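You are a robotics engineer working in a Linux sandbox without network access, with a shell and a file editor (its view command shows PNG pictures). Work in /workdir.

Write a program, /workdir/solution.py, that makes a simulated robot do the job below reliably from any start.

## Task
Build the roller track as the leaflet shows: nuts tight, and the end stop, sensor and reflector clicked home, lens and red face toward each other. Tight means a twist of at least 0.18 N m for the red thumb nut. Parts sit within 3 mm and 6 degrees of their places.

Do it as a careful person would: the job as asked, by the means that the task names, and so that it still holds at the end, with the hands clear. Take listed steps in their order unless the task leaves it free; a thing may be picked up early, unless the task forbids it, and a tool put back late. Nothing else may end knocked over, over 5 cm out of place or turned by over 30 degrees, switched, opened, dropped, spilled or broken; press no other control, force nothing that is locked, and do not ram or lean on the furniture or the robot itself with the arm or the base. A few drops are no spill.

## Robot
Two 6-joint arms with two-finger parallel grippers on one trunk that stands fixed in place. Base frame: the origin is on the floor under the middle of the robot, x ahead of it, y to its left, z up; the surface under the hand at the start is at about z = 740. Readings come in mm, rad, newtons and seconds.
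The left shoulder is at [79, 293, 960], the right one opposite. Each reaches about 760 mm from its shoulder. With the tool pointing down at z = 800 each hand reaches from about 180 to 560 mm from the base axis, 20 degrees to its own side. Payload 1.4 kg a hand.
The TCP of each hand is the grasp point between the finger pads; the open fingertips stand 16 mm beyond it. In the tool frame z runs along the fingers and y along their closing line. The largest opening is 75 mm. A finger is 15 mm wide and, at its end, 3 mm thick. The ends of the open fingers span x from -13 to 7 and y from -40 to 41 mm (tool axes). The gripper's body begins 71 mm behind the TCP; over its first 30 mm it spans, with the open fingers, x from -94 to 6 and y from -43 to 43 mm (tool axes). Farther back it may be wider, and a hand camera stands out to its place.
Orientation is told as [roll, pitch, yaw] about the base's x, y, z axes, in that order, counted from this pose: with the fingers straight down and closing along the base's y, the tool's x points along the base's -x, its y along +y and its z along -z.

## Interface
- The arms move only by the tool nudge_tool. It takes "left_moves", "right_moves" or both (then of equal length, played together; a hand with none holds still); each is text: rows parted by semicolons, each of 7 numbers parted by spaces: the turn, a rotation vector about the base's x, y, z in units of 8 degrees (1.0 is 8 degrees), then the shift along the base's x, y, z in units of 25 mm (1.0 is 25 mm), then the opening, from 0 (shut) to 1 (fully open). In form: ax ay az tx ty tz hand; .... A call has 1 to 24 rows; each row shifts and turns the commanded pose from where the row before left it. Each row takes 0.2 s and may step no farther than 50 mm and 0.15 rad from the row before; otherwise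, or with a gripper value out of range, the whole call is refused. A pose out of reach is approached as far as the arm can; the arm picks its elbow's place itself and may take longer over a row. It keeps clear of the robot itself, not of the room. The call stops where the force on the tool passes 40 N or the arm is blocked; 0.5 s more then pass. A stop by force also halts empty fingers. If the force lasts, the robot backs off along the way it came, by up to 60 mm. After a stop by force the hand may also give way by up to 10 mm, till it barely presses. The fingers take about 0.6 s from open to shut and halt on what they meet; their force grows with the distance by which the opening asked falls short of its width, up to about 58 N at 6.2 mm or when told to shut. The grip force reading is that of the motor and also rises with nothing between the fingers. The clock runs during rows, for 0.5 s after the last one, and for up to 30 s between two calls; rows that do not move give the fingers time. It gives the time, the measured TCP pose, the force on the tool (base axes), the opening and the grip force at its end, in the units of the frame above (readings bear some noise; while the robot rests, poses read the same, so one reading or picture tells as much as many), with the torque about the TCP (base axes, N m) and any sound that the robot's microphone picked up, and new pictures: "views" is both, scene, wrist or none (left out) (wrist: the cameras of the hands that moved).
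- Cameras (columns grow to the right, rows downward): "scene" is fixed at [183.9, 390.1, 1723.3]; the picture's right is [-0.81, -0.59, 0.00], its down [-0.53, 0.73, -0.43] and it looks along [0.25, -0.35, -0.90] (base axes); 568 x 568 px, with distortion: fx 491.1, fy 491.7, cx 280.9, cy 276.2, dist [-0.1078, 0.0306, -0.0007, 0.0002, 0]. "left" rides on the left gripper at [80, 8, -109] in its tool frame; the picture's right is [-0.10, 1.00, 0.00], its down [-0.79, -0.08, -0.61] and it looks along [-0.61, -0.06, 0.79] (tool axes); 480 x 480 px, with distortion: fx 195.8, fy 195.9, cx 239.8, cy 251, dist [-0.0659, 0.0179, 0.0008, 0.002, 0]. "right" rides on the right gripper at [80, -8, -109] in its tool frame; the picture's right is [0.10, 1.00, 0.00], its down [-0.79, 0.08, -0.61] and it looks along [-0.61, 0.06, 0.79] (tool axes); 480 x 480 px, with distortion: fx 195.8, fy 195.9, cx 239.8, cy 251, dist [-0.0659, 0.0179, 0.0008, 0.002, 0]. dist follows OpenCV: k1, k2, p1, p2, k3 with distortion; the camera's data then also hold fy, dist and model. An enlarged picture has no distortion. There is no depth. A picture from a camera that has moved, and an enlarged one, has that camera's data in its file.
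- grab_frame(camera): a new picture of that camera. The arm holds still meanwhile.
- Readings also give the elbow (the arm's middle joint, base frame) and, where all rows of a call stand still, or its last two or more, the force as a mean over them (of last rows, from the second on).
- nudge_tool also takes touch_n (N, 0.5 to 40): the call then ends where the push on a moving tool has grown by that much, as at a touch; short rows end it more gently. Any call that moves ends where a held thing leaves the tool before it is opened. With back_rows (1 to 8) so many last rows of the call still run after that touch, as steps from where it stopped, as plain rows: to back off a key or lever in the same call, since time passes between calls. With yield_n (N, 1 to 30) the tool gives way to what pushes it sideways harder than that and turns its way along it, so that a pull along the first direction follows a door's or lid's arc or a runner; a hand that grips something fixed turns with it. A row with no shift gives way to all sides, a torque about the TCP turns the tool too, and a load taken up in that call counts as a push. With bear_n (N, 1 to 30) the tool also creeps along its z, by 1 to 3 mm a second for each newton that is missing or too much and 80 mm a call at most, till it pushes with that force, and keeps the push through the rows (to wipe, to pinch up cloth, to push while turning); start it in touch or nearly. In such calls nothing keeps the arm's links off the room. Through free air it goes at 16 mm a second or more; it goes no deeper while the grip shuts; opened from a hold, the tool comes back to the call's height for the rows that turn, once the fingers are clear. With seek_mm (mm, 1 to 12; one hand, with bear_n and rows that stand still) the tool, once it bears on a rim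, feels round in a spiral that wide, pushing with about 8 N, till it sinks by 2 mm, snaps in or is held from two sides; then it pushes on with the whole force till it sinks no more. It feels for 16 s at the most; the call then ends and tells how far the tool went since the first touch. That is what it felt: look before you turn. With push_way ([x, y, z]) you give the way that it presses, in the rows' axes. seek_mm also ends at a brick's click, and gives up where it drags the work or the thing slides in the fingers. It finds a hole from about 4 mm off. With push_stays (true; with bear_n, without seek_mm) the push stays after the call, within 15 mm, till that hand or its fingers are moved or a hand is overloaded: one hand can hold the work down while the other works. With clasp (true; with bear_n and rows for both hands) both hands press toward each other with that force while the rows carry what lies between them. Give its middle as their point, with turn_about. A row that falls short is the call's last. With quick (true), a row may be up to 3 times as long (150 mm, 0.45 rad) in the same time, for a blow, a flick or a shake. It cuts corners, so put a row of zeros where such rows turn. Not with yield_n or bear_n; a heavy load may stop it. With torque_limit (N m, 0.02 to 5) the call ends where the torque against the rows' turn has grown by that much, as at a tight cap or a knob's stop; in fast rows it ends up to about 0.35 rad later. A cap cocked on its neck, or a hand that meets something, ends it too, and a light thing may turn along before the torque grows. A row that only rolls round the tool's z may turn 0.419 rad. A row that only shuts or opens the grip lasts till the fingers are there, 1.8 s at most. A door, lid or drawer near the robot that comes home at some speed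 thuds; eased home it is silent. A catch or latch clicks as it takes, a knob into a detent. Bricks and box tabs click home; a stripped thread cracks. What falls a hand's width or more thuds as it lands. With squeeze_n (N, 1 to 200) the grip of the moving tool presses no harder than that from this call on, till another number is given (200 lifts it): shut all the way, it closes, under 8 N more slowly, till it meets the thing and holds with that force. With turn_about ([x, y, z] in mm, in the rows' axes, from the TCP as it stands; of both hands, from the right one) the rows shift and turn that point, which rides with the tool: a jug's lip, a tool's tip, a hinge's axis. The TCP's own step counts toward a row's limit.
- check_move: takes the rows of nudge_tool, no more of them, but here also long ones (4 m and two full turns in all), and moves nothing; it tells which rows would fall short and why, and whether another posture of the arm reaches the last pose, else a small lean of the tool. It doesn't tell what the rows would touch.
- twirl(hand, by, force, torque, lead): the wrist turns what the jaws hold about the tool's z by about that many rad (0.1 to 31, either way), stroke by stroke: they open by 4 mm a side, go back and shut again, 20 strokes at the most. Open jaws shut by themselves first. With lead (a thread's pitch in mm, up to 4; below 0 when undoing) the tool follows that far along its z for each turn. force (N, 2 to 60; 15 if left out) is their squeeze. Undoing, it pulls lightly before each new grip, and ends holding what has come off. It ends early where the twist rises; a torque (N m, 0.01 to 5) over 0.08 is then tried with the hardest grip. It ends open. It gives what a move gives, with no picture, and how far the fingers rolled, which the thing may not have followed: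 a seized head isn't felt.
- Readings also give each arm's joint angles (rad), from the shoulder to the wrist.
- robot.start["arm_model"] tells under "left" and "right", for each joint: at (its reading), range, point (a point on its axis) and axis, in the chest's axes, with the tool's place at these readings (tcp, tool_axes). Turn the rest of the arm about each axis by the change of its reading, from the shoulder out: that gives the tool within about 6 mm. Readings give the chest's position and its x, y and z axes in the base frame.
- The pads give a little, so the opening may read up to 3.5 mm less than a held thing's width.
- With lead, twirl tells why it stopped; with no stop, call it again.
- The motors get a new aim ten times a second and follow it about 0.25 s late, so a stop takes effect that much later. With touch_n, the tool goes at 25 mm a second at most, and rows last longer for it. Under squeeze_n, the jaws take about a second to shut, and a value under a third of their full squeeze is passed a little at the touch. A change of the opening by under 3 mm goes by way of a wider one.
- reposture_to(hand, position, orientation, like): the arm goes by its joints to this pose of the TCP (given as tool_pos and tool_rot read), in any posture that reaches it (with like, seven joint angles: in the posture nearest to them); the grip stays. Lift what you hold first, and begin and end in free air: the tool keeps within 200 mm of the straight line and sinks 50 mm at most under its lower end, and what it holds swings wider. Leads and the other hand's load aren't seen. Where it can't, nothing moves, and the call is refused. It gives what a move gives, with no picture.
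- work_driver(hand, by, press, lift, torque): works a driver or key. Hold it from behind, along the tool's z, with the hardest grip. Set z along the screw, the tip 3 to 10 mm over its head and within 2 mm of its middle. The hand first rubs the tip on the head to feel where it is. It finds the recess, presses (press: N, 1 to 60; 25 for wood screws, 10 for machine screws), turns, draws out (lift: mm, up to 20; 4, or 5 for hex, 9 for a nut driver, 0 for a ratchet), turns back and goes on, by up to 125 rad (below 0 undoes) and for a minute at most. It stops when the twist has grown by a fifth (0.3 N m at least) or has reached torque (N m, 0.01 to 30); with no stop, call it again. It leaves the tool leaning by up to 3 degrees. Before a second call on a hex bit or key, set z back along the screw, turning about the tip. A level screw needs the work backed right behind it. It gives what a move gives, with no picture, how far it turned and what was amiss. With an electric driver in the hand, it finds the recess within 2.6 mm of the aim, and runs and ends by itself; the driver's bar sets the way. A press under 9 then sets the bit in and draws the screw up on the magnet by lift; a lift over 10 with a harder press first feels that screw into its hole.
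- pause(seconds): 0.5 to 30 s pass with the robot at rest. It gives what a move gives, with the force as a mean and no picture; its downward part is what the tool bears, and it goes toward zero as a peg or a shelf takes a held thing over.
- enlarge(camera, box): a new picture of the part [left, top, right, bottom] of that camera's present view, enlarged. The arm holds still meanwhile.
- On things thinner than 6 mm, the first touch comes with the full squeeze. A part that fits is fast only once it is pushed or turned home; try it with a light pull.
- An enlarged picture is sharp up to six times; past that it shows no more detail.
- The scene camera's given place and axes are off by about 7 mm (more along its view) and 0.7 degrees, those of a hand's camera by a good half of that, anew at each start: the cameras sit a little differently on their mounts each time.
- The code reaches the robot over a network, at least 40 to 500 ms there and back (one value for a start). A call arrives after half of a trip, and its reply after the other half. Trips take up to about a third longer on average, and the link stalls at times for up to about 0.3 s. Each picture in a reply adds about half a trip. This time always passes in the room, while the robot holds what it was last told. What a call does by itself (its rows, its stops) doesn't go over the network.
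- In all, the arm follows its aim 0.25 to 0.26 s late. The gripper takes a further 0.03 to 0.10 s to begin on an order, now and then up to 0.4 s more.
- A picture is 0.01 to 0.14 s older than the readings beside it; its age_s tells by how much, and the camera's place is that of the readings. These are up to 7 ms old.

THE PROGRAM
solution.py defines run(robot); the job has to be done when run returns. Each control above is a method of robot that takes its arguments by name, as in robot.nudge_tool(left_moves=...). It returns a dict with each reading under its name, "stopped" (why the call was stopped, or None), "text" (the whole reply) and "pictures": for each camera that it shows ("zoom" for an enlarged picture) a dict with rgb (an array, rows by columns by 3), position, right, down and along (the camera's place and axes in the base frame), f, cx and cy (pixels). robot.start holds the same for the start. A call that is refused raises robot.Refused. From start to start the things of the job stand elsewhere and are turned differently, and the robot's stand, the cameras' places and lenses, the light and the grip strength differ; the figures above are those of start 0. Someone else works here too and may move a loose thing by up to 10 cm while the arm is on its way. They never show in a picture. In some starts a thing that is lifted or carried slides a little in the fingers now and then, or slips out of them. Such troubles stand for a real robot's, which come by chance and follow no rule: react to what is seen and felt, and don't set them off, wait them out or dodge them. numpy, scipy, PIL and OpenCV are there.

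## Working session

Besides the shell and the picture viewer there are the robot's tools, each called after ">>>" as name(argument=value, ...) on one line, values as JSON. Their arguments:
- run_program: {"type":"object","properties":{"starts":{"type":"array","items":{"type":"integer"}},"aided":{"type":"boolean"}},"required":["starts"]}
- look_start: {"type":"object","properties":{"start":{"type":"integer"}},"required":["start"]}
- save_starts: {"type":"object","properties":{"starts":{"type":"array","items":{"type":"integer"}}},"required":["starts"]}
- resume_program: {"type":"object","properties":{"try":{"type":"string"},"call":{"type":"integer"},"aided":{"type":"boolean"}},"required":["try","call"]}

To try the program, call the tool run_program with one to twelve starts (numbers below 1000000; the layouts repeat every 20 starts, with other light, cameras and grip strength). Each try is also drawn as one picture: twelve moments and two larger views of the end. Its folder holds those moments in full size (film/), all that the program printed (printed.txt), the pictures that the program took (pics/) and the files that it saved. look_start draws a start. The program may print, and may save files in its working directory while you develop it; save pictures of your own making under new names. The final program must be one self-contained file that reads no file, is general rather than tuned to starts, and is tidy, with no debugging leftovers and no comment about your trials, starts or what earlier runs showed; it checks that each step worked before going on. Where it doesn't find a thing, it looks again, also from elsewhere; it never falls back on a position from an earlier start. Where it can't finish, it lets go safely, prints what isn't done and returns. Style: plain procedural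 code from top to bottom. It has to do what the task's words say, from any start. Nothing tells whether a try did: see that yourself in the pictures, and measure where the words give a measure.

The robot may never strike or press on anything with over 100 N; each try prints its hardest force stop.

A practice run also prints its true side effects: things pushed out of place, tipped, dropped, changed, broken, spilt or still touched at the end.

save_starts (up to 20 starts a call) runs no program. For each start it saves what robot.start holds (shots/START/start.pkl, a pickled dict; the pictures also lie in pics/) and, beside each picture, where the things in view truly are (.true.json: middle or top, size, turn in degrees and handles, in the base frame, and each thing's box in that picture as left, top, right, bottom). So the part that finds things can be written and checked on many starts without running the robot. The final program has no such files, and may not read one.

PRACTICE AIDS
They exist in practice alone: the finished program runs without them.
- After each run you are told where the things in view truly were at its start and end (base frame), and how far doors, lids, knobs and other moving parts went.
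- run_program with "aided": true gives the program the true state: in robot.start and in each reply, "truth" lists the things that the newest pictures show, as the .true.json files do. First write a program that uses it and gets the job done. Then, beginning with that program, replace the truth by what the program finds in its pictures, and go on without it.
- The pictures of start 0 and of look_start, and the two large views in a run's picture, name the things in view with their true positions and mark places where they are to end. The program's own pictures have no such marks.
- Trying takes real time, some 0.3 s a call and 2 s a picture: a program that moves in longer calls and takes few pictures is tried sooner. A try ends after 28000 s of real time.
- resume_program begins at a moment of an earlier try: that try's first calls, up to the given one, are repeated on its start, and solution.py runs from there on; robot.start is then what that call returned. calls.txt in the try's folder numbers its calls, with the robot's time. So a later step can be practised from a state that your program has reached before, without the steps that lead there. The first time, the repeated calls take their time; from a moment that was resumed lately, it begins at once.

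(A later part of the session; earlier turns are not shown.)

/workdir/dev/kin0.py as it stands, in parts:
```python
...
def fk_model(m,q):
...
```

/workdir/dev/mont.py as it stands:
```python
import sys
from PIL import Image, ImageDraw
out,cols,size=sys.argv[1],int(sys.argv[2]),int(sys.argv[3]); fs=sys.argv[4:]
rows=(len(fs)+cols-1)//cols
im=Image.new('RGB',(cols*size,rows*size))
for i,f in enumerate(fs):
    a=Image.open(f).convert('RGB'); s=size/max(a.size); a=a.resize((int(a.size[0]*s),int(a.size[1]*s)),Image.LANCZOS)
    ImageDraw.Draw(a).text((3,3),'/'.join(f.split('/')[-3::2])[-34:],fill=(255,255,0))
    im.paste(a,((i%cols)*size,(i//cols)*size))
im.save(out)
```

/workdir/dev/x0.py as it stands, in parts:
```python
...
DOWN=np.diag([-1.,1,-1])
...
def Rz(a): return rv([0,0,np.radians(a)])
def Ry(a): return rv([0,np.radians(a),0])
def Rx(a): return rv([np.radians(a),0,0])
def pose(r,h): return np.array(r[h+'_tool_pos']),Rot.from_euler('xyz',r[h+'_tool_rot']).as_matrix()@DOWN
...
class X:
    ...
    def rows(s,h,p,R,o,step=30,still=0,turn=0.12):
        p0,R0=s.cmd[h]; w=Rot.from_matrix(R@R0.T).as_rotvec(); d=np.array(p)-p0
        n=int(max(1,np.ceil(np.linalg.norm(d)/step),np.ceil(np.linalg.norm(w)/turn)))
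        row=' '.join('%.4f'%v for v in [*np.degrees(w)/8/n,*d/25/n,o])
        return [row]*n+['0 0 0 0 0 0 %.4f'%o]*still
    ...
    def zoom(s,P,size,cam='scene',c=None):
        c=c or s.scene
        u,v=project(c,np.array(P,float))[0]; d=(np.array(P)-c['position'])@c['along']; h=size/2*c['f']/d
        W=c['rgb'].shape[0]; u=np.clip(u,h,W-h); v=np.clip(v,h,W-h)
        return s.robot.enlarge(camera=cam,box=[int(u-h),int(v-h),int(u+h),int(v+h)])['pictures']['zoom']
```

View /workdir/tmp/a.png

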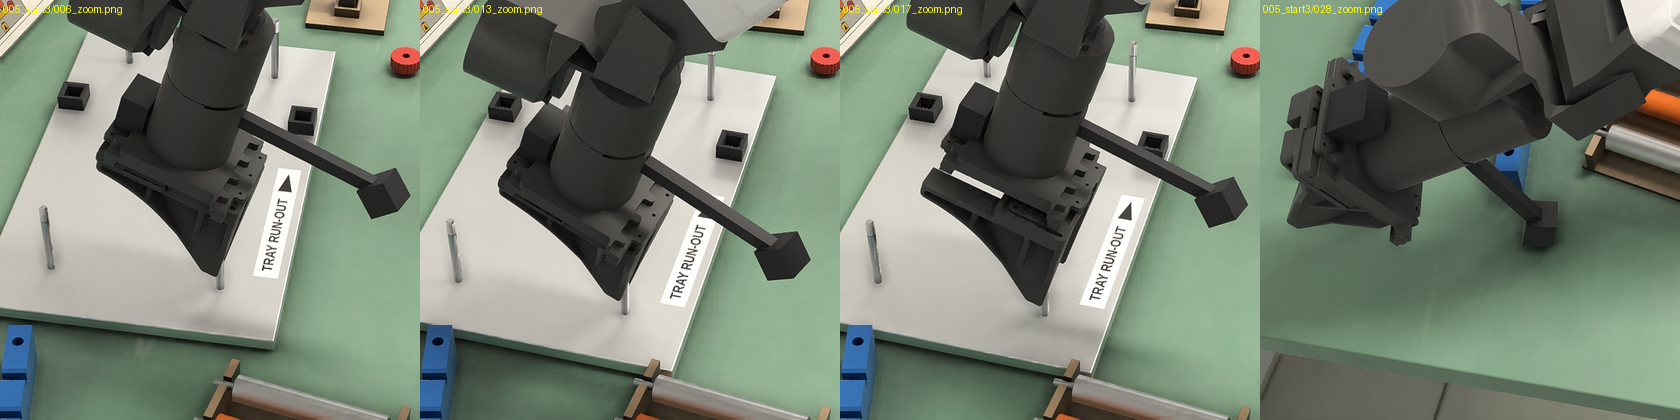

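```bash
cd /workdir
cat > dev/e4.py <<'E'
def keep(r):
    return {k:v for k,v in r.items() if k not in('text',)}
def both(x,pl,Rl,pr,Rr,o=1,**k):
    a=x.rows('left',pl,Rl,o,40,0,0.14); b=x.rows('right',pr,Rr,o,40,0,0.14)
    z='0 0 0 0 0 0 %.3f'%o; n=max(len(a),len(b))+1
    a+=[z]*(n-len(a)); b+=[z]*(n-len(b))
    for i in range(0,n,24):
        r=x.robot.nudge_tool(left_moves=';'.join(a[i:i+24]),right_moves=';'.join(b[i:i+24]),**(k if i+24>=n else {}))
    x.cmd={'left':(np.array(pl,float),Rl),'right':(np.array(pr,float),Rr)}; x.r=r
    if r['stopped']: print(r['stopped'])
    return r
def run(robot):
    import time
    x=X(robot); log=[keep(robot.start)]
    r=both(x,[372,270,1075],Ry(-20)@DOWN,[372,-270,1075],Ry(-20)@DOWN,views='both'); log.append(keep(r))
    r=both(x,[400,150,1050],Rz(-20)@Ry(-45)@DOWN,[372,-270,1075],Ry(-20)@DOWN,views='wrist'); log.append(keep(r))
    c=r['pictures']['left']
    p=x.zoom([850,20,860],420,'left',c); log.append({'pictures':{'zoom':p}})
    pickle.dump(log,open('log.pkl','wb'))
E
cat dev/x0.py dev/e4.py > solution.py
```

```text
(no output)
```

>>> run_program(starts=[0,1,2,3,4,5,6,7,8,9])

```text
start 0: the program ran to its end; ended at 5 s after 3 calls; force stops 0; side effects: none; picture: runs/006_start0/film.png
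truly, at the start (base frame, mm): notched rail middle [576.0, 264.0, 757.0], turned 90.0 degrees; guide strip middle [585.0, -435.0, 746.0], turned -91.0 degrees; notched rail middle [690.0, 228.0, 757.0], turned -92.0 degrees; guide strip middle [633.0, -439.0, 746.0], turned -85.0 degrees; steel roller middle [447.0, 334.0, 760.0], turned -87.0 degrees; steel roller middle [443.0, 406.0, 760.0], turned -87.0 degrees; steel roller middle [453.0, 191.0, 760.0], turned -87.0 degrees; steel roller middle [448.0, 298.0, 760.0], turned -87.0 degrees; orange roller middle [451.0, 227.0, 760.0], turned -87.0 degrees; steel roller middle [450.0, 263.0, 760.0], turned -87.0 degrees; orange roller middle [445.0, 370.0, 760.0], turned -87.0 degrees; red thumb nut middle [714.0, -304.0, 747.0], turned -17.0 degrees; red thumb nut middle [729.0, -128.0, 747.0], turned 149.0 degrees; red thumb nut middle [324.0, -303.0, 747.0], turned 20.0 degrees; red thumb nut middle [429.0, -575.0, 747.0], turned -2.0 degrees; end stop middle [428.0, -454.0, 776.0], turned -89.0 degrees
truly, at the end (base frame, mm): notched rail middle [576.0, 264.0, 757.0], turned 90.0 degrees; guide strip middle [585.0, -435.0, 746.0], turned -91.0 degrees; notched rail middle [690.0, 228.0, 757.0], turned -92.0 degrees; guide strip middle [633.0, -439.0, 746.0], turned -85.0 degrees; steel roller middle [447.0, 334.0, 760.0], turned -87.0 degrees; steel roller middle [443.0, 406.0, 760.0], turned -87.0 degrees; steel roller middle [453.0, 191.0, 760.0], turned -87.0 degrees; steel roller middle [448.0, 298.0, 760.0], turned -87.0 degrees; orange roller middle [451.0, 227.0, 760.0], turned -87.0 degrees; steel roller middle [450.0, 263.0, 760.0], turned -87.0 degrees; orange roller middle [445.0, 370.0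, 760.0], turned -87.0 degrees; red thumb nut middle [714.0, -304.0, 747.0], turned -17.0 degrees; red thumb nut middle [729.0, -128.0, 747.0], turned 149.0 degrees; red thumb nut middle [324.0, -303.0, 747.0], turned 20.0 degrees; red thumb nut middle [429.0, -575.0, 747.0], turned -2.0 degrees; end stop middle [428.0, -454.0, 776.0], turned -89.0 degrees

start 1: the program ran to its end; ended at 5 s after 3 calls; force stops 0; side effects: none; picture: runs/006_start1/film.png
truly, at the start (base frame, mm): notched rail middle [699.0, 367.0, 757.0], turned 83.0 degrees; guide strip middle [745.0, -322.0, 746.0], turned -96.0 degrees; notched rail middle [575.0, 439.0, 757.0], turned -64.0 degrees; guide strip middle [584.0, -351.0, 746.0], turned 94.0 degrees; steel roller middle [390.0, 458.0, 760.0], turned -89.0 degrees; steel roller middle [388.0, 530.0, 760.0], turned -89.0 degrees; steel roller middle [393.0, 315.0, 760.0], turned -89.0 degrees; steel roller middle [390.0, 422.0, 760.0], turned -89.0 degrees; orange roller middle [392.0, 350.0, 760.0], turned -89.0 degrees; steel roller middle [391.0, 387.0, 760.0], turned -89.0 degrees; orange roller middle [389.0, 494.0, 760.0], turned -89.0 degrees; red thumb nut middle [368.0, -212.0, 747.0], turned -75.0 degrees; red thumb nut middle [345.0, -321.0, 747.0], turned -101.0 degrees; red thumb nut middle [380.0, 31.0, 747.0], turned -146.0 degrees; red thumb nut middle [641.0, -171.0, 747.0], turned -104.0 degrees; end stop middle [470.0, -338.0, 776.0], turned -105.0 degrees
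truly, at the end (base frame, mm): notched rail middle [699.0, 367.0, 757.0], turned 83.0 degrees; guide strip middle [745.0, -322.0, 746.0], turned -96.0 degrees; notched rail middle [575.0, 439.0, 757.0], turned -64.0 degrees; guide strip middle [584.0, -351.0, 746.0], turned 94.0 degrees; steel roller middle [390.0, 458.0, 760.0], turned -89.0 degrees; steel roller middle [388.0, 530.0, 760.0], turned -89.0 degrees; steel roller middle [393.0, 315.0, 760.0], turned -89.0 degrees; steel roller middle [390.0, 422.0, 760.0], turned -89.0 degrees; orange roller middle [392.0, 350.0, 760.0], turned -89.0 degrees; steel roller middle [391.0, 387.0, 760.0], turned -89.0 degrees; orange roller middle [389.0, 494.0, 760.0], turned -89.0 degrees; red thumb nut middle [368.0, -212.0, 747.0], turned -75.0 degrees; red thumb nut middle [345.0, -321.0, 747.0], turned -101.0 degrees; red thumb nut middle [380.0, 31.0, 747.0], turned -146.0 degrees; red thumb nut middle [641.0, -171.0, 747.0], turned -104.0 degrees; end stop middle [470.0, -338.0, 776.0], turned -105.0 degrees

start 2: the program ran to its end; ended at 4 s after 3 calls; force stops 0; side effects: none; picture: runs/006_start2/film.png
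truly, at the start (base frame, mm): notched rail middle [575.0, 289.0, 757.0], turned -88.0 degrees; guide strip middle [562.0, -432.0, 746.0], turned 89.0 degrees; notched rail middle [643.0, 306.0, 757.0], turned -87.0 degrees; guide strip middle [742.0, -462.0, 746.0], turned 64.0 degrees; steel roller middle [446.0, 310.0, 760.0], turned -98.0 degrees; steel roller middle [457.0, 381.0, 760.0], turned -98.0 degrees; steel roller middle [425.0, 169.0, 760.0], turned -98.0 degrees; steel roller middle [441.0, 275.0, 760.0], turned -98.0 degrees; orange roller middle [430.0, 203.0, 760.0], turned -98.0 degrees; steel roller middle [436.0, 240.0, 760.0], turned -98.0 degrees; orange roller middle [451.0, 346.0, 760.0], turned -98.0 degrees; red thumb nut middle [372.0, -554.0, 747.0], turned 15.0 degrees; red thumb nut middle [639.0, -332.0, 747.0], turned -146.0 degrees; red thumb nut middle [634.0, -509.0, 747.0], turned 100.0 degrees; red thumb nut middle [427.0, -522.0, 747.0], turned 79.0 degrees; end stop middle [429.0, -455.0, 776.0], turned -83.0 degrees
truly, at the end (base frame, mm): notched rail middle [575.0, 289.0, 757.0], turned -88.0 degrees; guide strip middle [562.0, -432.0, 746.0], turned 89.0 degrees; notched rail middle [643.0, 306.0, 757.0], turned -87.0 degrees; guide strip middle [742.0, -462.0, 746.0], turned 64.0 degrees; steel roller middle [446.0, 310.0, 760.0], turned -98.0 degrees; steel roller middle [457.0, 381.0, 760.0], turned -98.0 degrees; steel roller middle [425.0, 169.0, 760.0], turned -98.0 degrees; steel roller middle [441.0, 275.0, 760.0], turned -98.0 degrees; orange roller middle [430.0, 203.0, 760.0], turned -98.0 degrees; steel roller middle [436.0, 240.0, 760.0], turned -98.0 degrees; orange roller middle [451.0, 346.0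, 760.0], turned -98.0 degrees; red thumb nut middle [372.0, -554.0, 747.0], turned 15.0 degrees; red thumb nut middle [639.0, -332.0, 747.0], turned -146.0 degrees; red thumb nut middle [634.0, -509.0, 747.0], turned 100.0 degrees; red thumb nut middle [427.0, -522.0, 747.0], turned 79.0 degrees; end stop middle [429.0, -455.0, 776.0], turned -83.0 degrees

start 3: the program ran to its end; ended at 5 s after 3 calls; force stops 0; side effects: none; picture: runs/006_start3/film.png
truly, at the start (base frame, mm): notched rail middle [620.0, 411.0, 757.0], turned -80.0 degrees; guide strip middle [614.0, -284.0, 746.0], turned -85.0 degrees; notched rail middle [732.0, 413.0, 757.0], turned -91.0 degrees; guide strip middle [689.0, -302.0, 746.0], turned -84.0 degrees; steel roller middle [470.0, 443.0, 760.0], turned -101.0 degrees; steel roller middle [483.0, 514.0, 760.0], turned -101.0 degrees; steel roller middle [444.0, 302.0, 760.0], turned -101.0 degrees; steel roller middle [463.0, 408.0, 760.0], turned -101.0 degrees; orange roller middle [450.0, 337.0, 760.0], turned -101.0 degrees; steel roller middle [457.0, 373.0, 760.0], turned -101.0 degrees; orange roller middle [477.0, 478.0, 760.0], turned -101.0 degrees; red thumb nut middle [405.0, -258.0, 747.0], turned 15.0 degrees; red thumb nut middle [417.0, -99.0, 747.0], turned -89.0 degrees; red thumb nut middle [549.0, -430.0, 747.0], turned 40.0 degrees; red thumb nut middle [543.0, -221.0, 747.0], turned -170.0 degrees; end stop middle [475.0, -305.0, 776.0], turned -90.0 degrees
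truly, at the end (base frame, mm): notched rail middle [620.0, 411.0, 757.0], turned -80.0 degrees; guide strip middle [614.0, -284.0, 746.0], turned -85.0 degrees; notched rail middle [732.0, 413.0, 757.0], turned -91.0 degrees; guide strip middle [689.0, -302.0, 746.0], turned -84.0 degrees; steel roller middle [470.0, 443.0, 760.0], turned -101.0 degrees; steel roller middle [483.0, 514.0, 760.0], turned -101.0 degrees; steel roller middle [444.0, 302.0, 760.0], turned -101.0 degrees; steel roller middle [463.0, 408.0, 760.0], turned -101.0 degrees; orange roller middle [450.0, 337.0, 760.0], turned -101.0 degrees; steel roller middle [457.0, 373.0, 760.0], turned -101.0 degrees; orange roller middle [477.0, 478.0, 760.0], turned -101.0 degrees; red thumb nut middle [405.0, -258.0, 747.0], turned 15.0 degrees; red thumb nut middle [417.0, -99.0, 747.0], turned -89.0 degrees; red thumb nut middle [549.0, -430.0, 747.0], turned 40.0 degrees; red thumb nut middle [543.0, -221.0, 747.0], turned -170.0 degrees; end stop middle [475.0, -305.0, 776.0], turned -90.0 degrees

start 4: the program ran to its end; ended at 4 s after 3 calls; force stops 0; side effects: none; picture: runs/006_start4/film.png
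truly, at the start (base frame, mm): notched rail middle [692.0, 376.0, 757.0], turned -90.0 degrees; guide strip middle [622.0, -450.0, 746.0], turned 105.0 degrees; notched rail middle [638.0, 305.0, 757.0], turned -86.0 degrees; guide strip middle [791.0, -413.0, 746.0], turned -71.0 degrees; steel roller middle [496.0, 371.0, 760.0], turned -123.0 degrees; steel roller middle [536.0, 431.0, 760.0], turned -123.0 degrees; steel roller middle [418.0, 251.0, 760.0], turned -123.0 degrees; steel roller middle [477.0, 341.0, 760.0], turned -123.0 degrees; orange roller middle [437.0, 281.0, 760.0], turned -123.0 degrees; steel roller middle [457.0, 311.0, 760.0], turned -123.0 degrees; orange roller middle [516.0, 401.0, 760.0], turned -123.0 degrees; red thumb nut middle [368.0, -36.0, 747.0], turned 176.0 degrees; red thumb nut middle [540.0, -249.0, 747.0], turned 156.0 degrees; red thumb nut middle [543.0, -442.0, 747.0], turned -19.0 degrees; red thumb nut middle [337.0, -395.0, 747.0], turned 95.0 degrees; end stop middle [422.0, -391.0, 776.0], turned -91.0 degrees
truly, at the end (base frame, mm): notched rail middle [692.0, 376.0, 757.0], turned -90.0 degrees; guide strip middle [622.0, -450.0, 746.0], turned 105.0 degrees; notched rail middle [638.0, 305.0, 757.0], turned -86.0 degrees; guide strip middle [791.0, -413.0, 746.0], turned -71.0 degrees; steel roller middle [496.0, 371.0, 760.0], turned -123.0 degrees; steel roller middle [536.0, 431.0, 760.0], turned -123.0 degrees; steel roller middle [418.0, 251.0, 760.0], turned -123.0 degrees; steel roller middle [477.0, 341.0, 760.0], turned -123.0 degrees; orange roller middle [437.0, 281.0, 760.0], turned -123.0 degrees; steel roller middle [457.0, 311.0, 760.0], turned -123.0 degrees; orange roller middle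 [516.0, 401.0, 760.0], turned -123.0 degrees; red thumb nut middle [368.0, -36.0, 747.0], turned 176.0 degrees; red thumb nut middle [540.0, -249.0, 747.0], turned 156.0 degrees; red thumb nut middle [543.0, -442.0, 747.0], turned -19.0 degrees; red thumb nut middle [337.0, -395.0, 747.0], turned 95.0 degrees; end stop middle [422.0, -391.0, 776.0], turned -91.0 degrees

start 5: the program ran to its end; ended at 4 s after 3 calls; force stops 0; side effects: none; picture: runs/006_start5/film.png
truly, at the start (base frame, mm): notched rail middle [566.0, 374.0, 757.0], turned -92.0 degrees; guide strip middle [590.0, -422.0, 746.0], turned 93.0 degrees; notched rail middle [642.0, 456.0, 757.0], turned 74.0 degrees; guide strip middle [754.0, -376.0, 746.0], turned 141.0 degrees; steel roller middle [437.0, 427.0, 760.0], turned -104.0 degrees; steel roller middle [455.0, 496.0, 760.0], turned -104.0 degrees; steel roller middle [402.0, 288.0, 760.0], turned -104.0 degrees; steel roller middle [428.0, 392.0, 760.0], turned -104.0 degrees; orange roller middle [411.0, 322.0, 760.0], turned -104.0 degrees; steel roller middle [420.0, 358.0, 760.0], turned -104.0 degrees; orange roller middle [446.0, 462.0, 760.0], turned -104.0 degrees; red thumb nut middle [519.0, -349.0, 747.0], turned 129.0 degrees; red thumb nut middle [562.0, -224.0, 747.0], turned -162.0 degrees; red thumb nut middle [349.0, -242.0, 747.0], turned -8.0 degrees; red thumb nut middle [500.0, -428.0, 747.0], turned -98.0 degrees; end stop middle [417.0, -326.0, 776.0], turned -91.0 degrees
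truly, at the end (base frame, mm): notched rail middle [566.0, 374.0, 757.0], turned -92.0 degrees; guide strip middle [590.0, -422.0, 746.0], turned 93.0 degrees; notched rail middle [642.0, 456.0, 757.0], turned 74.0 degrees; guide strip middle [754.0, -376.0, 746.0], turned 141.0 degrees; steel roller middle [437.0, 427.0, 760.0], turned -104.0 degrees; steel roller middle [455.0, 496.0, 760.0], turned -104.0 degrees; steel roller middle [402.0, 288.0, 760.0], turned -104.0 degrees; steel roller middle [428.0, 392.0, 760.0], turned -104.0 degrees; orange roller middle [411.0, 322.0, 760.0], turned -104.0 degrees; steel roller middle [420.0, 358.0, 760.0], turned -104.0 degrees; orange roller middle [446.0, 462.0, 760.0], turned -104.0 degrees; red thumb nut middle [519.0, -349.0, 747.0], turned 129.0 degrees; red thumb nut middle [562.0, -224.0, 747.0], turned -162.0 degrees; red thumb nut middle [349.0, -242.0, 747.0], turned -8.0 degrees; red thumb nut middle [500.0, -428.0, 747.0], turned -98.0 degrees; end stop middle [417.0, -326.0, 776.0], turned -91.0 degrees

start 6: the program ran to its end; ended at 5 s after 3 calls; force stops 0; side effects: none; picture: runs/006_start6/film.png
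truly, at the start (base frame, mm): notched rail middle [526.0, 320.0, 757.0], turned 105.0 degrees; guide strip middle [603.0, -438.0, 746.0], turned 86.0 degrees; notched rail middle [707.0, 240.0, 757.0], turned -96.0 degrees; guide strip middle [667.0, -435.0, 746.0], turned 86.0 degrees; steel roller middle [397.0, 269.0, 760.0], turned -90.0 degrees; steel roller middle [398.0, 341.0, 760.0], turned -90.0 degrees; steel roller middle [396.0, 126.0, 760.0], turned -90.0 degrees; steel roller middle [397.0, 233.0, 760.0], turned -90.0 degrees; orange roller middle [396.0, 161.0, 760.0], turned -90.0 degrees; steel roller middle [397.0, 198.0, 760.0], turned -90.0 degrees; orange roller middle [398.0, 305.0, 760.0], turned -90.0 degrees; red thumb nut middle [543.0, -311.0, 747.0], turned -142.0 degrees; red thumb nut middle [352.0, -316.0, 747.0], turned 72.0 degrees; red thumb nut middle [381.0, -227.0, 747.0], turned -8.0 degrees; red thumb nut middle [525.0, -440.0, 747.0], turned 115.0 degrees; end stop middle [427.0, -437.0, 776.0], turned -92.0 degrees
truly, at the end (base frame, mm): notched rail middle [526.0, 320.0, 757.0], turned 105.0 degrees; guide strip middle [603.0, -438.0, 746.0], turned 86.0 degrees; notched rail middle [707.0, 240.0, 757.0], turned -96.0 degrees; guide strip middle [667.0, -435.0, 746.0], turned 86.0 degrees; steel roller middle [397.0, 269.0, 760.0], turned -90.0 degrees; steel roller middle [398.0, 341.0, 760.0], turned -90.0 degrees; steel roller middle [396.0, 126.0, 760.0], turned -90.0 degrees; steel roller middle [397.0, 233.0, 760.0], turned -90.0 degrees; orange roller middle [396.0, 161.0, 760.0], turned -90.0 degrees; steel roller middle [397.0, 198.0, 760.0], turned -90.0 degrees; orange roller middle [398.0, 305.0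, 760.0], turned -90.0 degrees; red thumb nut middle [543.0, -311.0, 747.0], turned -142.0 degrees; red thumb nut middle [352.0, -316.0, 747.0], turned 72.0 degrees; red thumb nut middle [381.0, -227.0, 747.0], turned -8.0 degrees; red thumb nut middle [525.0, -440.0, 747.0], turned 115.0 degrees; end stop middle [427.0, -437.0, 776.0], turned -92.0 degrees

start 7: the program ran to its end; ended at 4 s after 3 calls; force stops 0; side effects: none; picture: runs/006_start7/film.png
truly, at the start (base frame, mm): notched rail middle [500.0, 407.0, 757.0], turned 8.0 degrees; guide strip middle [648.0, -468.0, 746.0], turned -93.0 degrees; notched rail middle [810.0, 236.0, 757.0], turned -92.0 degrees; guide strip middle [693.0, -475.0, 746.0], turned -91.0 degrees; steel roller middle [504.0, 231.0, 760.0], turned -88.0 degrees; steel roller middle [501.0, 303.0, 760.0], turned -88.0 degrees; steel roller middle [509.0, 88.0, 760.0], turned -88.0 degrees; steel roller middle [505.0, 195.0, 760.0], turned -88.0 degrees; orange roller middle [508.0, 123.0, 760.0], turned -88.0 degrees; steel roller middle [506.0, 160.0, 760.0], turned -88.0 degrees; orange roller middle [502.0, 267.0, 760.0], turned -88.0 degrees; red thumb nut middle [783.0, -470.0, 747.0], turned 27.0 degrees; red thumb nut middle [459.0, -390.0, 747.0], turned 68.0 degrees; red thumb nut middle [378.0, -319.0, 747.0], turned -141.0 degrees; red thumb nut middle [757.0, -418.0, 747.0], turned -14.0 degrees; end stop middle [531.0, -528.0, 776.0], turned -103.0 degrees
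truly, at the end (base frame, mm): notched rail middle [500.0, 407.0, 757.0], turned 8.0 degrees; guide strip middle [648.0, -468.0, 746.0], turned -93.0 degrees; notched rail middle [810.0, 236.0, 757.0], turned -92.0 degrees; guide strip middle [693.0, -475.0, 746.0], turned -91.0 degrees; steel roller middle [504.0, 231.0, 760.0], turned -88.0 degrees; steel roller middle [501.0, 303.0, 760.0], turned -88.0 degrees; steel roller middle [509.0, 88.0, 760.0], turned -88.0 degrees; steel roller middle [505.0, 195.0, 760.0], turned -88.0 degrees; orange roller middle [508.0, 123.0, 760.0], turned -88.0 degrees; steel roller middle [506.0, 160.0, 760.0], turned -88.0 degrees; orange roller middle [502.0, 267.0, 760.0], turned -88.0 degrees; red thumb nut middle [783.0, -470.0, 747.0], turned 27.0 degrees; red thumb nut middle [459.0, -390.0, 747.0], turned 68.0 degrees; red thumb nut middle [378.0, -319.0, 747.0], turned -141.0 degrees; red thumb nut middle [757.0, -418.0, 747.0], turned -14.0 degrees; end stop middle [531.0, -528.0, 776.0], turned -103.0 degrees

start 8: the program ran to its end; ended at 4 s after 3 calls; force stops 0; side effects: none; picture: runs/006_start8/film.png
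truly, at the start (base frame, mm): notched rail middle [541.0, 359.0, 757.0], turned -93.0 degrees; guide strip middle [609.0, -408.0, 746.0], turned -88.0 degrees; notched rail middle [735.0, 349.0, 757.0], turned 178.0 degrees; guide strip middle [686.0, -141.0, 746.0], turned -84.0 degrees; steel roller middle [404.0, 365.0, 760.0], turned -98.0 degrees; steel roller middle [413.0, 436.0, 760.0], turned -98.0 degrees; steel roller middle [385.0, 223.0, 760.0], turned -98.0 degrees; steel roller middle [399.0, 329.0, 760.0], turned -98.0 degrees; orange roller middle [389.0, 258.0, 760.0], turned -98.0 degrees; steel roller middle [394.0, 294.0, 760.0], turned -98.0 degrees; orange roller middle [408.0, 401.0, 760.0], turned -98.0 degrees; red thumb nut middle [511.0, -389.0, 747.0], turned -126.0 degrees; red thumb nut middle [377.0, 58.0, 747.0], turned 151.0 degrees; red thumb nut middle [368.0, -98.0, 747.0], turned 100.0 degrees; red thumb nut middle [365.0, -496.0, 747.0], turned 139.0 degrees; end stop middle [409.0, -418.0, 776.0], turned -91.0 degrees
truly, at the end (base frame, mm): notched rail middle [541.0, 359.0, 757.0], turned -93.0 degrees; guide strip middle [609.0, -408.0, 746.0], turned -88.0 degrees; notched rail middle [735.0, 349.0, 757.0], turned 178.0 degrees; guide strip middle [686.0, -141.0, 746.0], turned -84.0 degrees; steel roller middle [404.0, 365.0, 760.0], turned -98.0 degrees; steel roller middle [413.0, 436.0, 760.0], turned -98.0 degrees; steel roller middle [385.0, 223.0, 760.0], turned -98.0 degrees; steel roller middle [399.0, 329.0, 760.0], turned -98.0 degrees; orange roller middle [389.0, 258.0, 760.0], turned -98.0 degrees; steel roller middle [394.0, 294.0, 760.0], turned -98.0 degrees; orange roller middle [408.0, 401.0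, 760.0], turned -98.0 degrees; red thumb nut middle [511.0, -389.0, 747.0], turned -126.0 degrees; red thumb nut middle [377.0, 58.0, 747.0], turned 151.0 degrees; red thumb nut middle [368.0, -98.0, 747.0], turned 100.0 degrees; red thumb nut middle [365.0, -496.0, 747.0], turned 139.0 degrees; end stop middle [409.0, -418.0, 776.0], turned -91.0 degrees

start 9: the program ran to its end; ended at 6 s after 3 calls; force stops 0; side effects: none; picture: runs/006_start9/film.png
truly, at the start (base frame, mm): notched rail middle [746.0, 301.0, 757.0], turned -92.0 degrees; guide strip middle [622.0, -354.0, 746.0], turned -86.0 degrees; notched rail middle [602.0, 415.0, 757.0], turned -80.0 degrees; guide strip middle [712.0, -356.0, 746.0], turned 101.0 degrees; steel roller middle [467.0, 378.0, 760.0], turned -95.0 degrees; steel roller middle [473.0, 450.0, 760.0], turned -95.0 degrees; steel roller middle [455.0, 235.0, 760.0], turned -95.0 degrees; steel roller middle [464.0, 342.0, 760.0], turned -95.0 degrees; orange roller middle [458.0, 270.0, 760.0], turned -95.0 degrees; steel roller middle [461.0, 307.0, 760.0], turned -95.0 degrees; orange roller middle [470.0, 414.0, 760.0], turned -95.0 degrees; red thumb nut middle [412.0, -71.0, 747.0], turned 125.0 degrees; red thumb nut middle [378.0, -316.0, 747.0], turned 44.0 degrees; red thumb nut middle [449.0, -417.0, 747.0], turned 18.0 degrees; red thumb nut middle [553.0, -415.0, 747.0], turned 6.0 degrees; end stop middle [538.0, -338.0, 776.0], turned -67.0 degrees
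truly, at the end (base frame, mm): notched rail middle [746.0, 301.0, 757.0], turned -92.0 degrees; guide strip middle [622.0, -354.0, 746.0], turned -86.0 degrees; notched rail middle [602.0, 415.0, 757.0], turned -80.0 degrees; guide strip middle [712.0, -356.0, 746.0], turned 101.0 degrees; steel roller middle [467.0, 378.0, 760.0], turned -95.0 degrees; steel roller middle [455.0, 235.0, 760.0], turned -95.0 degrees; steel roller middle [464.0, 342.0, 760.0], turned -95.0 degrees; orange roller middle [458.0, 270.0, 760.0], turned -95.0 degrees; steel roller middle [461.0, 307.0, 760.0], turned -95.0 degrees; orange roller middle [470.0, 414.0, 760.0], turned -95.0 degrees; red thumb nut middle [412.0, -71.0, 747.0], turned 125.0 degrees; red thumb nut middle [378.0, -316.0, 747.0], turned 44.0 degrees; red thumb nut middle [449.0, -417.0, 747.0], turned 18.0 degrees; red thumb nut middle [553.0, -415.0, 747.0], turned 6.0 degrees; end stop middle [538.0, -338.0, 776.0], turned -67.0 degrees; yellow sensor middle [428.0, -145.0, 779.0], turned -20.0 degrees
```

```bash
cd /workdir; ls runs; d=$(ls -d runs/* | tail -1); ls $d $d/pics
```

```text
002_start3
003_start3
004_start3
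005_start3
006_start0
006_start1
006_start2
006_start3
006_start4
006_start5
006_start6
006_start7
006_start8
006_start9
runs/006_start9:
calls.txt
film
film.png
log.pkl
pics
printed.txt
solution.py

runs/006_start9/pics:
000_left.json
000_left.png
000_right.json
000_right.png
000_scene.json
000_scene.png
001_left.json
001_left.png
001_right.json
001_right.png
001_scene.json
001_scene.png
002_left.json
002_left.png
002_right.json
002_right.png
003_zoom.json
003_zoom.png
```

```bash
cd /workdir; python3 dev/mont.py tmp/a.png 4 420 runs/006_start{0,1,2,3,4,5,6,7}/pics/003_zoom.png runs/006_start{7,4}/pics/001_{left,right}.png
```

```text
(no output)
```

View /workdir/tmp/a.png

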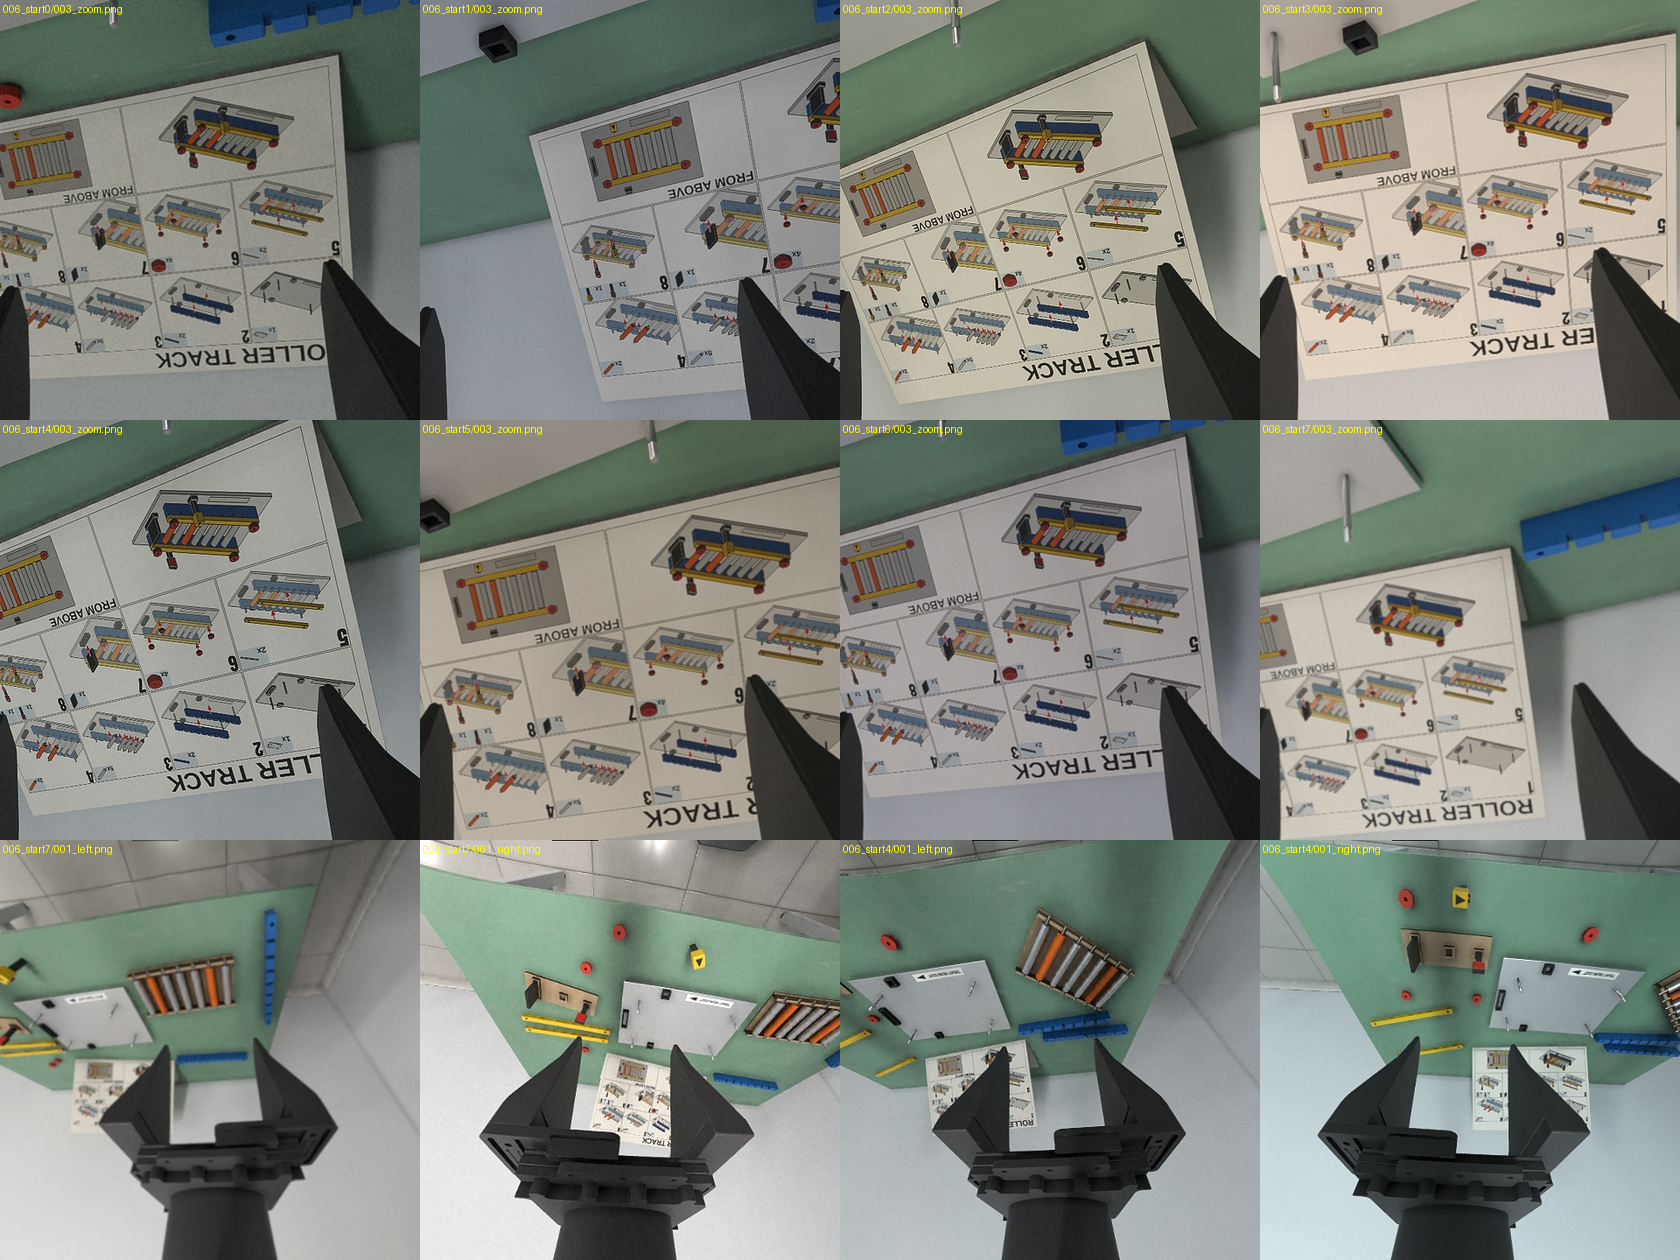

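```bash
cd /workdir; cat > dev/x1.py <<'E'
BASE={'left':np.array([60.,300,960]),'right':np.array([60.,-300,960])}
QLO=np.array([-2.583,-1.536,0.035,-1.536,0.035,-2.059]); QHI=np.array([3.019,2.059,3.054,1.536,3.107,2.059])
def _rot(i,a):
    c,s=np.cos(a),np.sin(a); M=np.eye(4); j,k=(i+1)%3,(i+2)%3
    M[j,j]=M[k,k]=c; M[k,j]=s; M[j,k]=-s; return M
def _tr(x,y,z):
    M=np.eye(4); M[:3,3]=x,y,z; return M
def chain(h,q):
    s=-1 if h=='left' else 1
    T=_tr(*BASE[h])@_rot(2,s*q[0]); F=[T]; A=[s*T[:3,2]]
    T=T@_tr(20,0,0)@_rot(1,q[1]); F.append(T); A.append(T[:3,1])
    T=T@_tr(0,0,264)@_rot(1,q[2]); F.append(T); A.append(T[:3,1])
    T=T@_tr(-60,0,245)@_rot(1,q[3]); F.append(T); A.append(T[:3,1])
    T=T@_tr(0,0,74)@_rot(0,s*(q[4]-np.pi/2)); F.append(T); A.append(s*T[:3,0])
    T=T@_rot(2,s*q[5]); F.append(T); A.append(s*T[:3,2])
    return T@_tr(44,0,166.3),np.array([f[:3,3] for f in F]),np.array(A)
def fk(h,q): return chain(h,q)[0]
def jac(h,q):
    T,P,A=chain(h,q); return T,np.vstack([np.cross(A,T[:3,3]-P).T,A.T])
def TT(p,R):
    T=np.eye(4); T[:3,:3]=R; T[:3,3]=p; return T
def perr(A,B): return np.r_[A[:3,3]-B[:3,3],Rot.from_matrix(A[:3,:3]@B[:3,:3].T).as_rotvec()]
def ik(h,T,q0=None):
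    q=np.array([0,.7,1.3,.8,1.57,0] if q0 is None else q0,float); W=np.r_[1,1,1,200,200,200]
    for i in range(60):
        Tq,J=jac(h,q); e=perr(T,Tq)*W; J=J*W[:,None]
        if np.linalg.norm(e)<0.01: break
        d=np.linalg.solve(J.T@J+25*np.eye(6),J.T@e); q=np.clip(q+d*min(1,0.3/np.abs(d).max()),np.r_[QLO[:2],0.27,QLO[3:]],QHI)
    return q,np.linalg.norm(e)
def q6(r,h): return np.array(r[h+'_joint angles'])[[0,1,3,4,5,6]]
def keep(r): return {k:v for k,v in r.items() if k not in('text',)}
E
cat dev/x0.py dev/x1.py > dev/xx.py; cd dev; python3 - <<'E'
from xx import *
from kin0 import fk_model
d=pickle.load(open('../shots/3/start.pkl','rb'))
rng=np.random.default_rng(0)
for h in ['left','right']:
    print(perr(fk(h,q6(d,h)),TT(*pose(d,h))))
    for i in range(3):
        q=rng.uniform(QLO,QHI); p,R,_=fk_model(d['arm_model'][h],np.insert(q,2,0))
        print(h,perr(fk(h,q),TT(p+d['chest position'],R))*[1,1,1,57,57,57])
for s in range(10):
    L=pickle.load(open(f'../runs/006_start{s}/log.pkl','rb'))
    o=[]
    for r in L[:3]:
        c=r['pictures']['left']; p,R=pose(r,'left'); o+=[R.T@(c['position']-p)]
    print(s,*o,np.round(R.T@c['along'],3).tolist())
E
```

```text
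[-0.35 -0.29  0.24  0.    0.    0.  ]
left [-0.07  0.1   0.03  0.01  0.   -0.01]
left [ 0.01 -0.05 -0.09  0.01  0.01 -0.01]
left [ 0.   -0.2   0.24  0.01 -0.   -0.01]
[ 0.13 -0.6   0.3  -0.   -0.   -0.  ]
right [-0.01 -0.1  -0.03 -0.   -0.   -0.  ]
right [-0.   -0.11  0.03  0.   -0.   -0.  ]
right [-0.   -0.1   0.02  0.   -0.   -0.  ]
0 [  79.29    8.43 -110.27] [  79.26    8.65 -110.3 ] [  79.61    8.27 -109.92] [-0.608, -0.058, 0.792]
1 [  80.29    6.94 -110.21] [  79.94    7.43 -110.17] [  79.32    7.28 -110.09] [-0.609, -0.06, 0.791]
2 [  79.06    8.22 -110.78] [  78.85    8.38 -110.12] [  78.87    8.45 -109.63] [-0.609, -0.061, 0.791]
3 [  81.07    8.37 -110.39] [  80.45    8.13 -110.59] [  79.95    7.7  -110.55] [-0.608, -0.06, 0.792]
4 [  79.93    7.35 -110.53] [  79.97    7.37 -110.17] [  79.18    7.4  -109.76] [-0.608, -0.059, 0.791]
5 [  80.76    8.81 -110.54] [  80.47    8.43 -110.97] [  80.04    8.11 -111.04] [-0.611, -0.059, 0.79]
6 [  80.73    8.03 -110.84] [  80.65    8.47 -110.42] [  79.82    8.21 -110.78] [-0.61, -0.062, 0.79]
7 [  80.91    7.42 -110.71] [  80.4     7.74 -111.02] [  80.26    7.55 -110.93] [-0.609, -0.061, 0.791]
8 [  79.79    8.73 -110.34] [  79.42    8.42 -110.43] [  79.17    8.61 -110.08] [-0.61, -0.06, 0.79]
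9 [  80.1     8.48 -110.57] [  79.82    8.21 -110.36] [  79.94    8.42 -110.48] [-0.61, -0.06, 0.79]
```

```bash
cd /workdir; cat > dev/e5.py <<'E'
def aim(h,P,dist,head,pitch,roll,up=20):
    R=Rz(head)@Ry(-pitch)@Rz(roll)@DOWN
    a=np.radians(37.6-up); d=R@np.array([-np.sin(a),0,np.cos(a)])
    return np.array(P)-d*dist-R@np.array([80,0,-110]),R
def run(robot):
    x=X(robot); log=[keep(robot.start)]; rng=np.random.default_rng(1)
    import builtins,io,contextlib
    def go(h,p,R,**k):
        with contextlib.redirect_stdout(io.StringIO()): r=x.go(h,p,R,step=45,turn=0.145,**k)
        if r['stopped']: print(r['stopped'])
        return r
    y0=robot.start['left_tool_pos'][1]
    C={590:[597,59],180:[560,-90],467:[635,-165]}[int(y0)]
    for h,s in (('left',1),('right',-1)):
        go(h,[330,s*400,1000],DOWN)
    for h,s in (('left',1),('right',-1)):
        n=0
        while n<22:
            p,R=aim(h,[C[0]+rng.uniform(-60,20),C[1]+s*rng.uniform(0,100),750],rng.uniform(200,400),-s*rng.uniform(-10,40),rng.uniform(-15,35),rng.uniform(-100,100)*(rng.random()<.7),rng.uniform(15,32))
            if p[2]<850 or p[2]>1080 or p[0]>620 or p[0]<300 or s*p[1]<-100 or (p+R@[80,0,-110])[2]<880: continue
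            q,e=ik(h,TT(p,R))
            if e>.1 or q[2]<0.5 or np.any(q<QLO+.1) or np.any(q>QHI-.1): continue
            if abs(q[5]-q6(x.r,h)[5])>2.2: continue
            r=go(h,p,R,views='wrist',still=1); d=keep(r); d['cmd']=(h,p,R); log.append(d); n+=1
            if n%4==0:
                w=rng.normal(size=3)*1.5
                r=go(h,p+rng.normal(size=3)*4,Rx(w[0])@Ry(w[1])@Rz(w[2])@R,views='wrist'); d=keep(r); d['cmd']=(h,*x.cmd[h]); log.append(d)
        go(h,[330,s*400,1000],DOWN)
    if int(y0)==590:
        for h,P,size,views in [('left',[535,187,780],90,[(-10,10,0),(-10,10,80)]),('left',[597,290,757],110,[(0,20,0),(0,20,-80)]),('left',[444,302,760],170,[(0,0,0),(0,0,-80)]),('left',[457,373,760],330,[(0,0,0),(0,0,80)]),
            ('right',[505,-10,757],70,[(20,0,0),(20,0,-70)]),('right',[600,-100,757],100,[(20,15,0),(10,15,70)]),('right',[475,-250,770],200,[(0,0,0),(0,0,80),(0,0,-80)]),('right',[417,-99,747],50,[(0,0,0),(10,20,0)]),('right',[603,-160,746],70,[(0,20,0)]),('right',[771,-244,779],120,[(0,35,0),(-30,35,0)])]:
            for v in views:
                for dist in (210,240,270,300,340,400):
                    p,R=aim(h,P,dist,*v,up=18); q,e=ik(h,TT(p,R))
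                    if e<.1 and p[2]>850 and (p+R@[80,0,-110])[2]>860: break
                else: print('skip',P,v); continue
                r=go(h,p,R,views='wrist',still=1); d=keep(r); d['cmd']=(h,p,R); d['P']=P
                d['pictures']['zoom']=x.zoom(P,size+40,h,r['pictures'][h]); log.append(d)
            if P[1]==373: go(h,[330,400,1000],DOWN)
    pickle.dump(log,open('log.pkl','wb'))
E
cat dev/x0.py dev/x1.py dev/e5.py > solution.py
```

```text
(no output)
```

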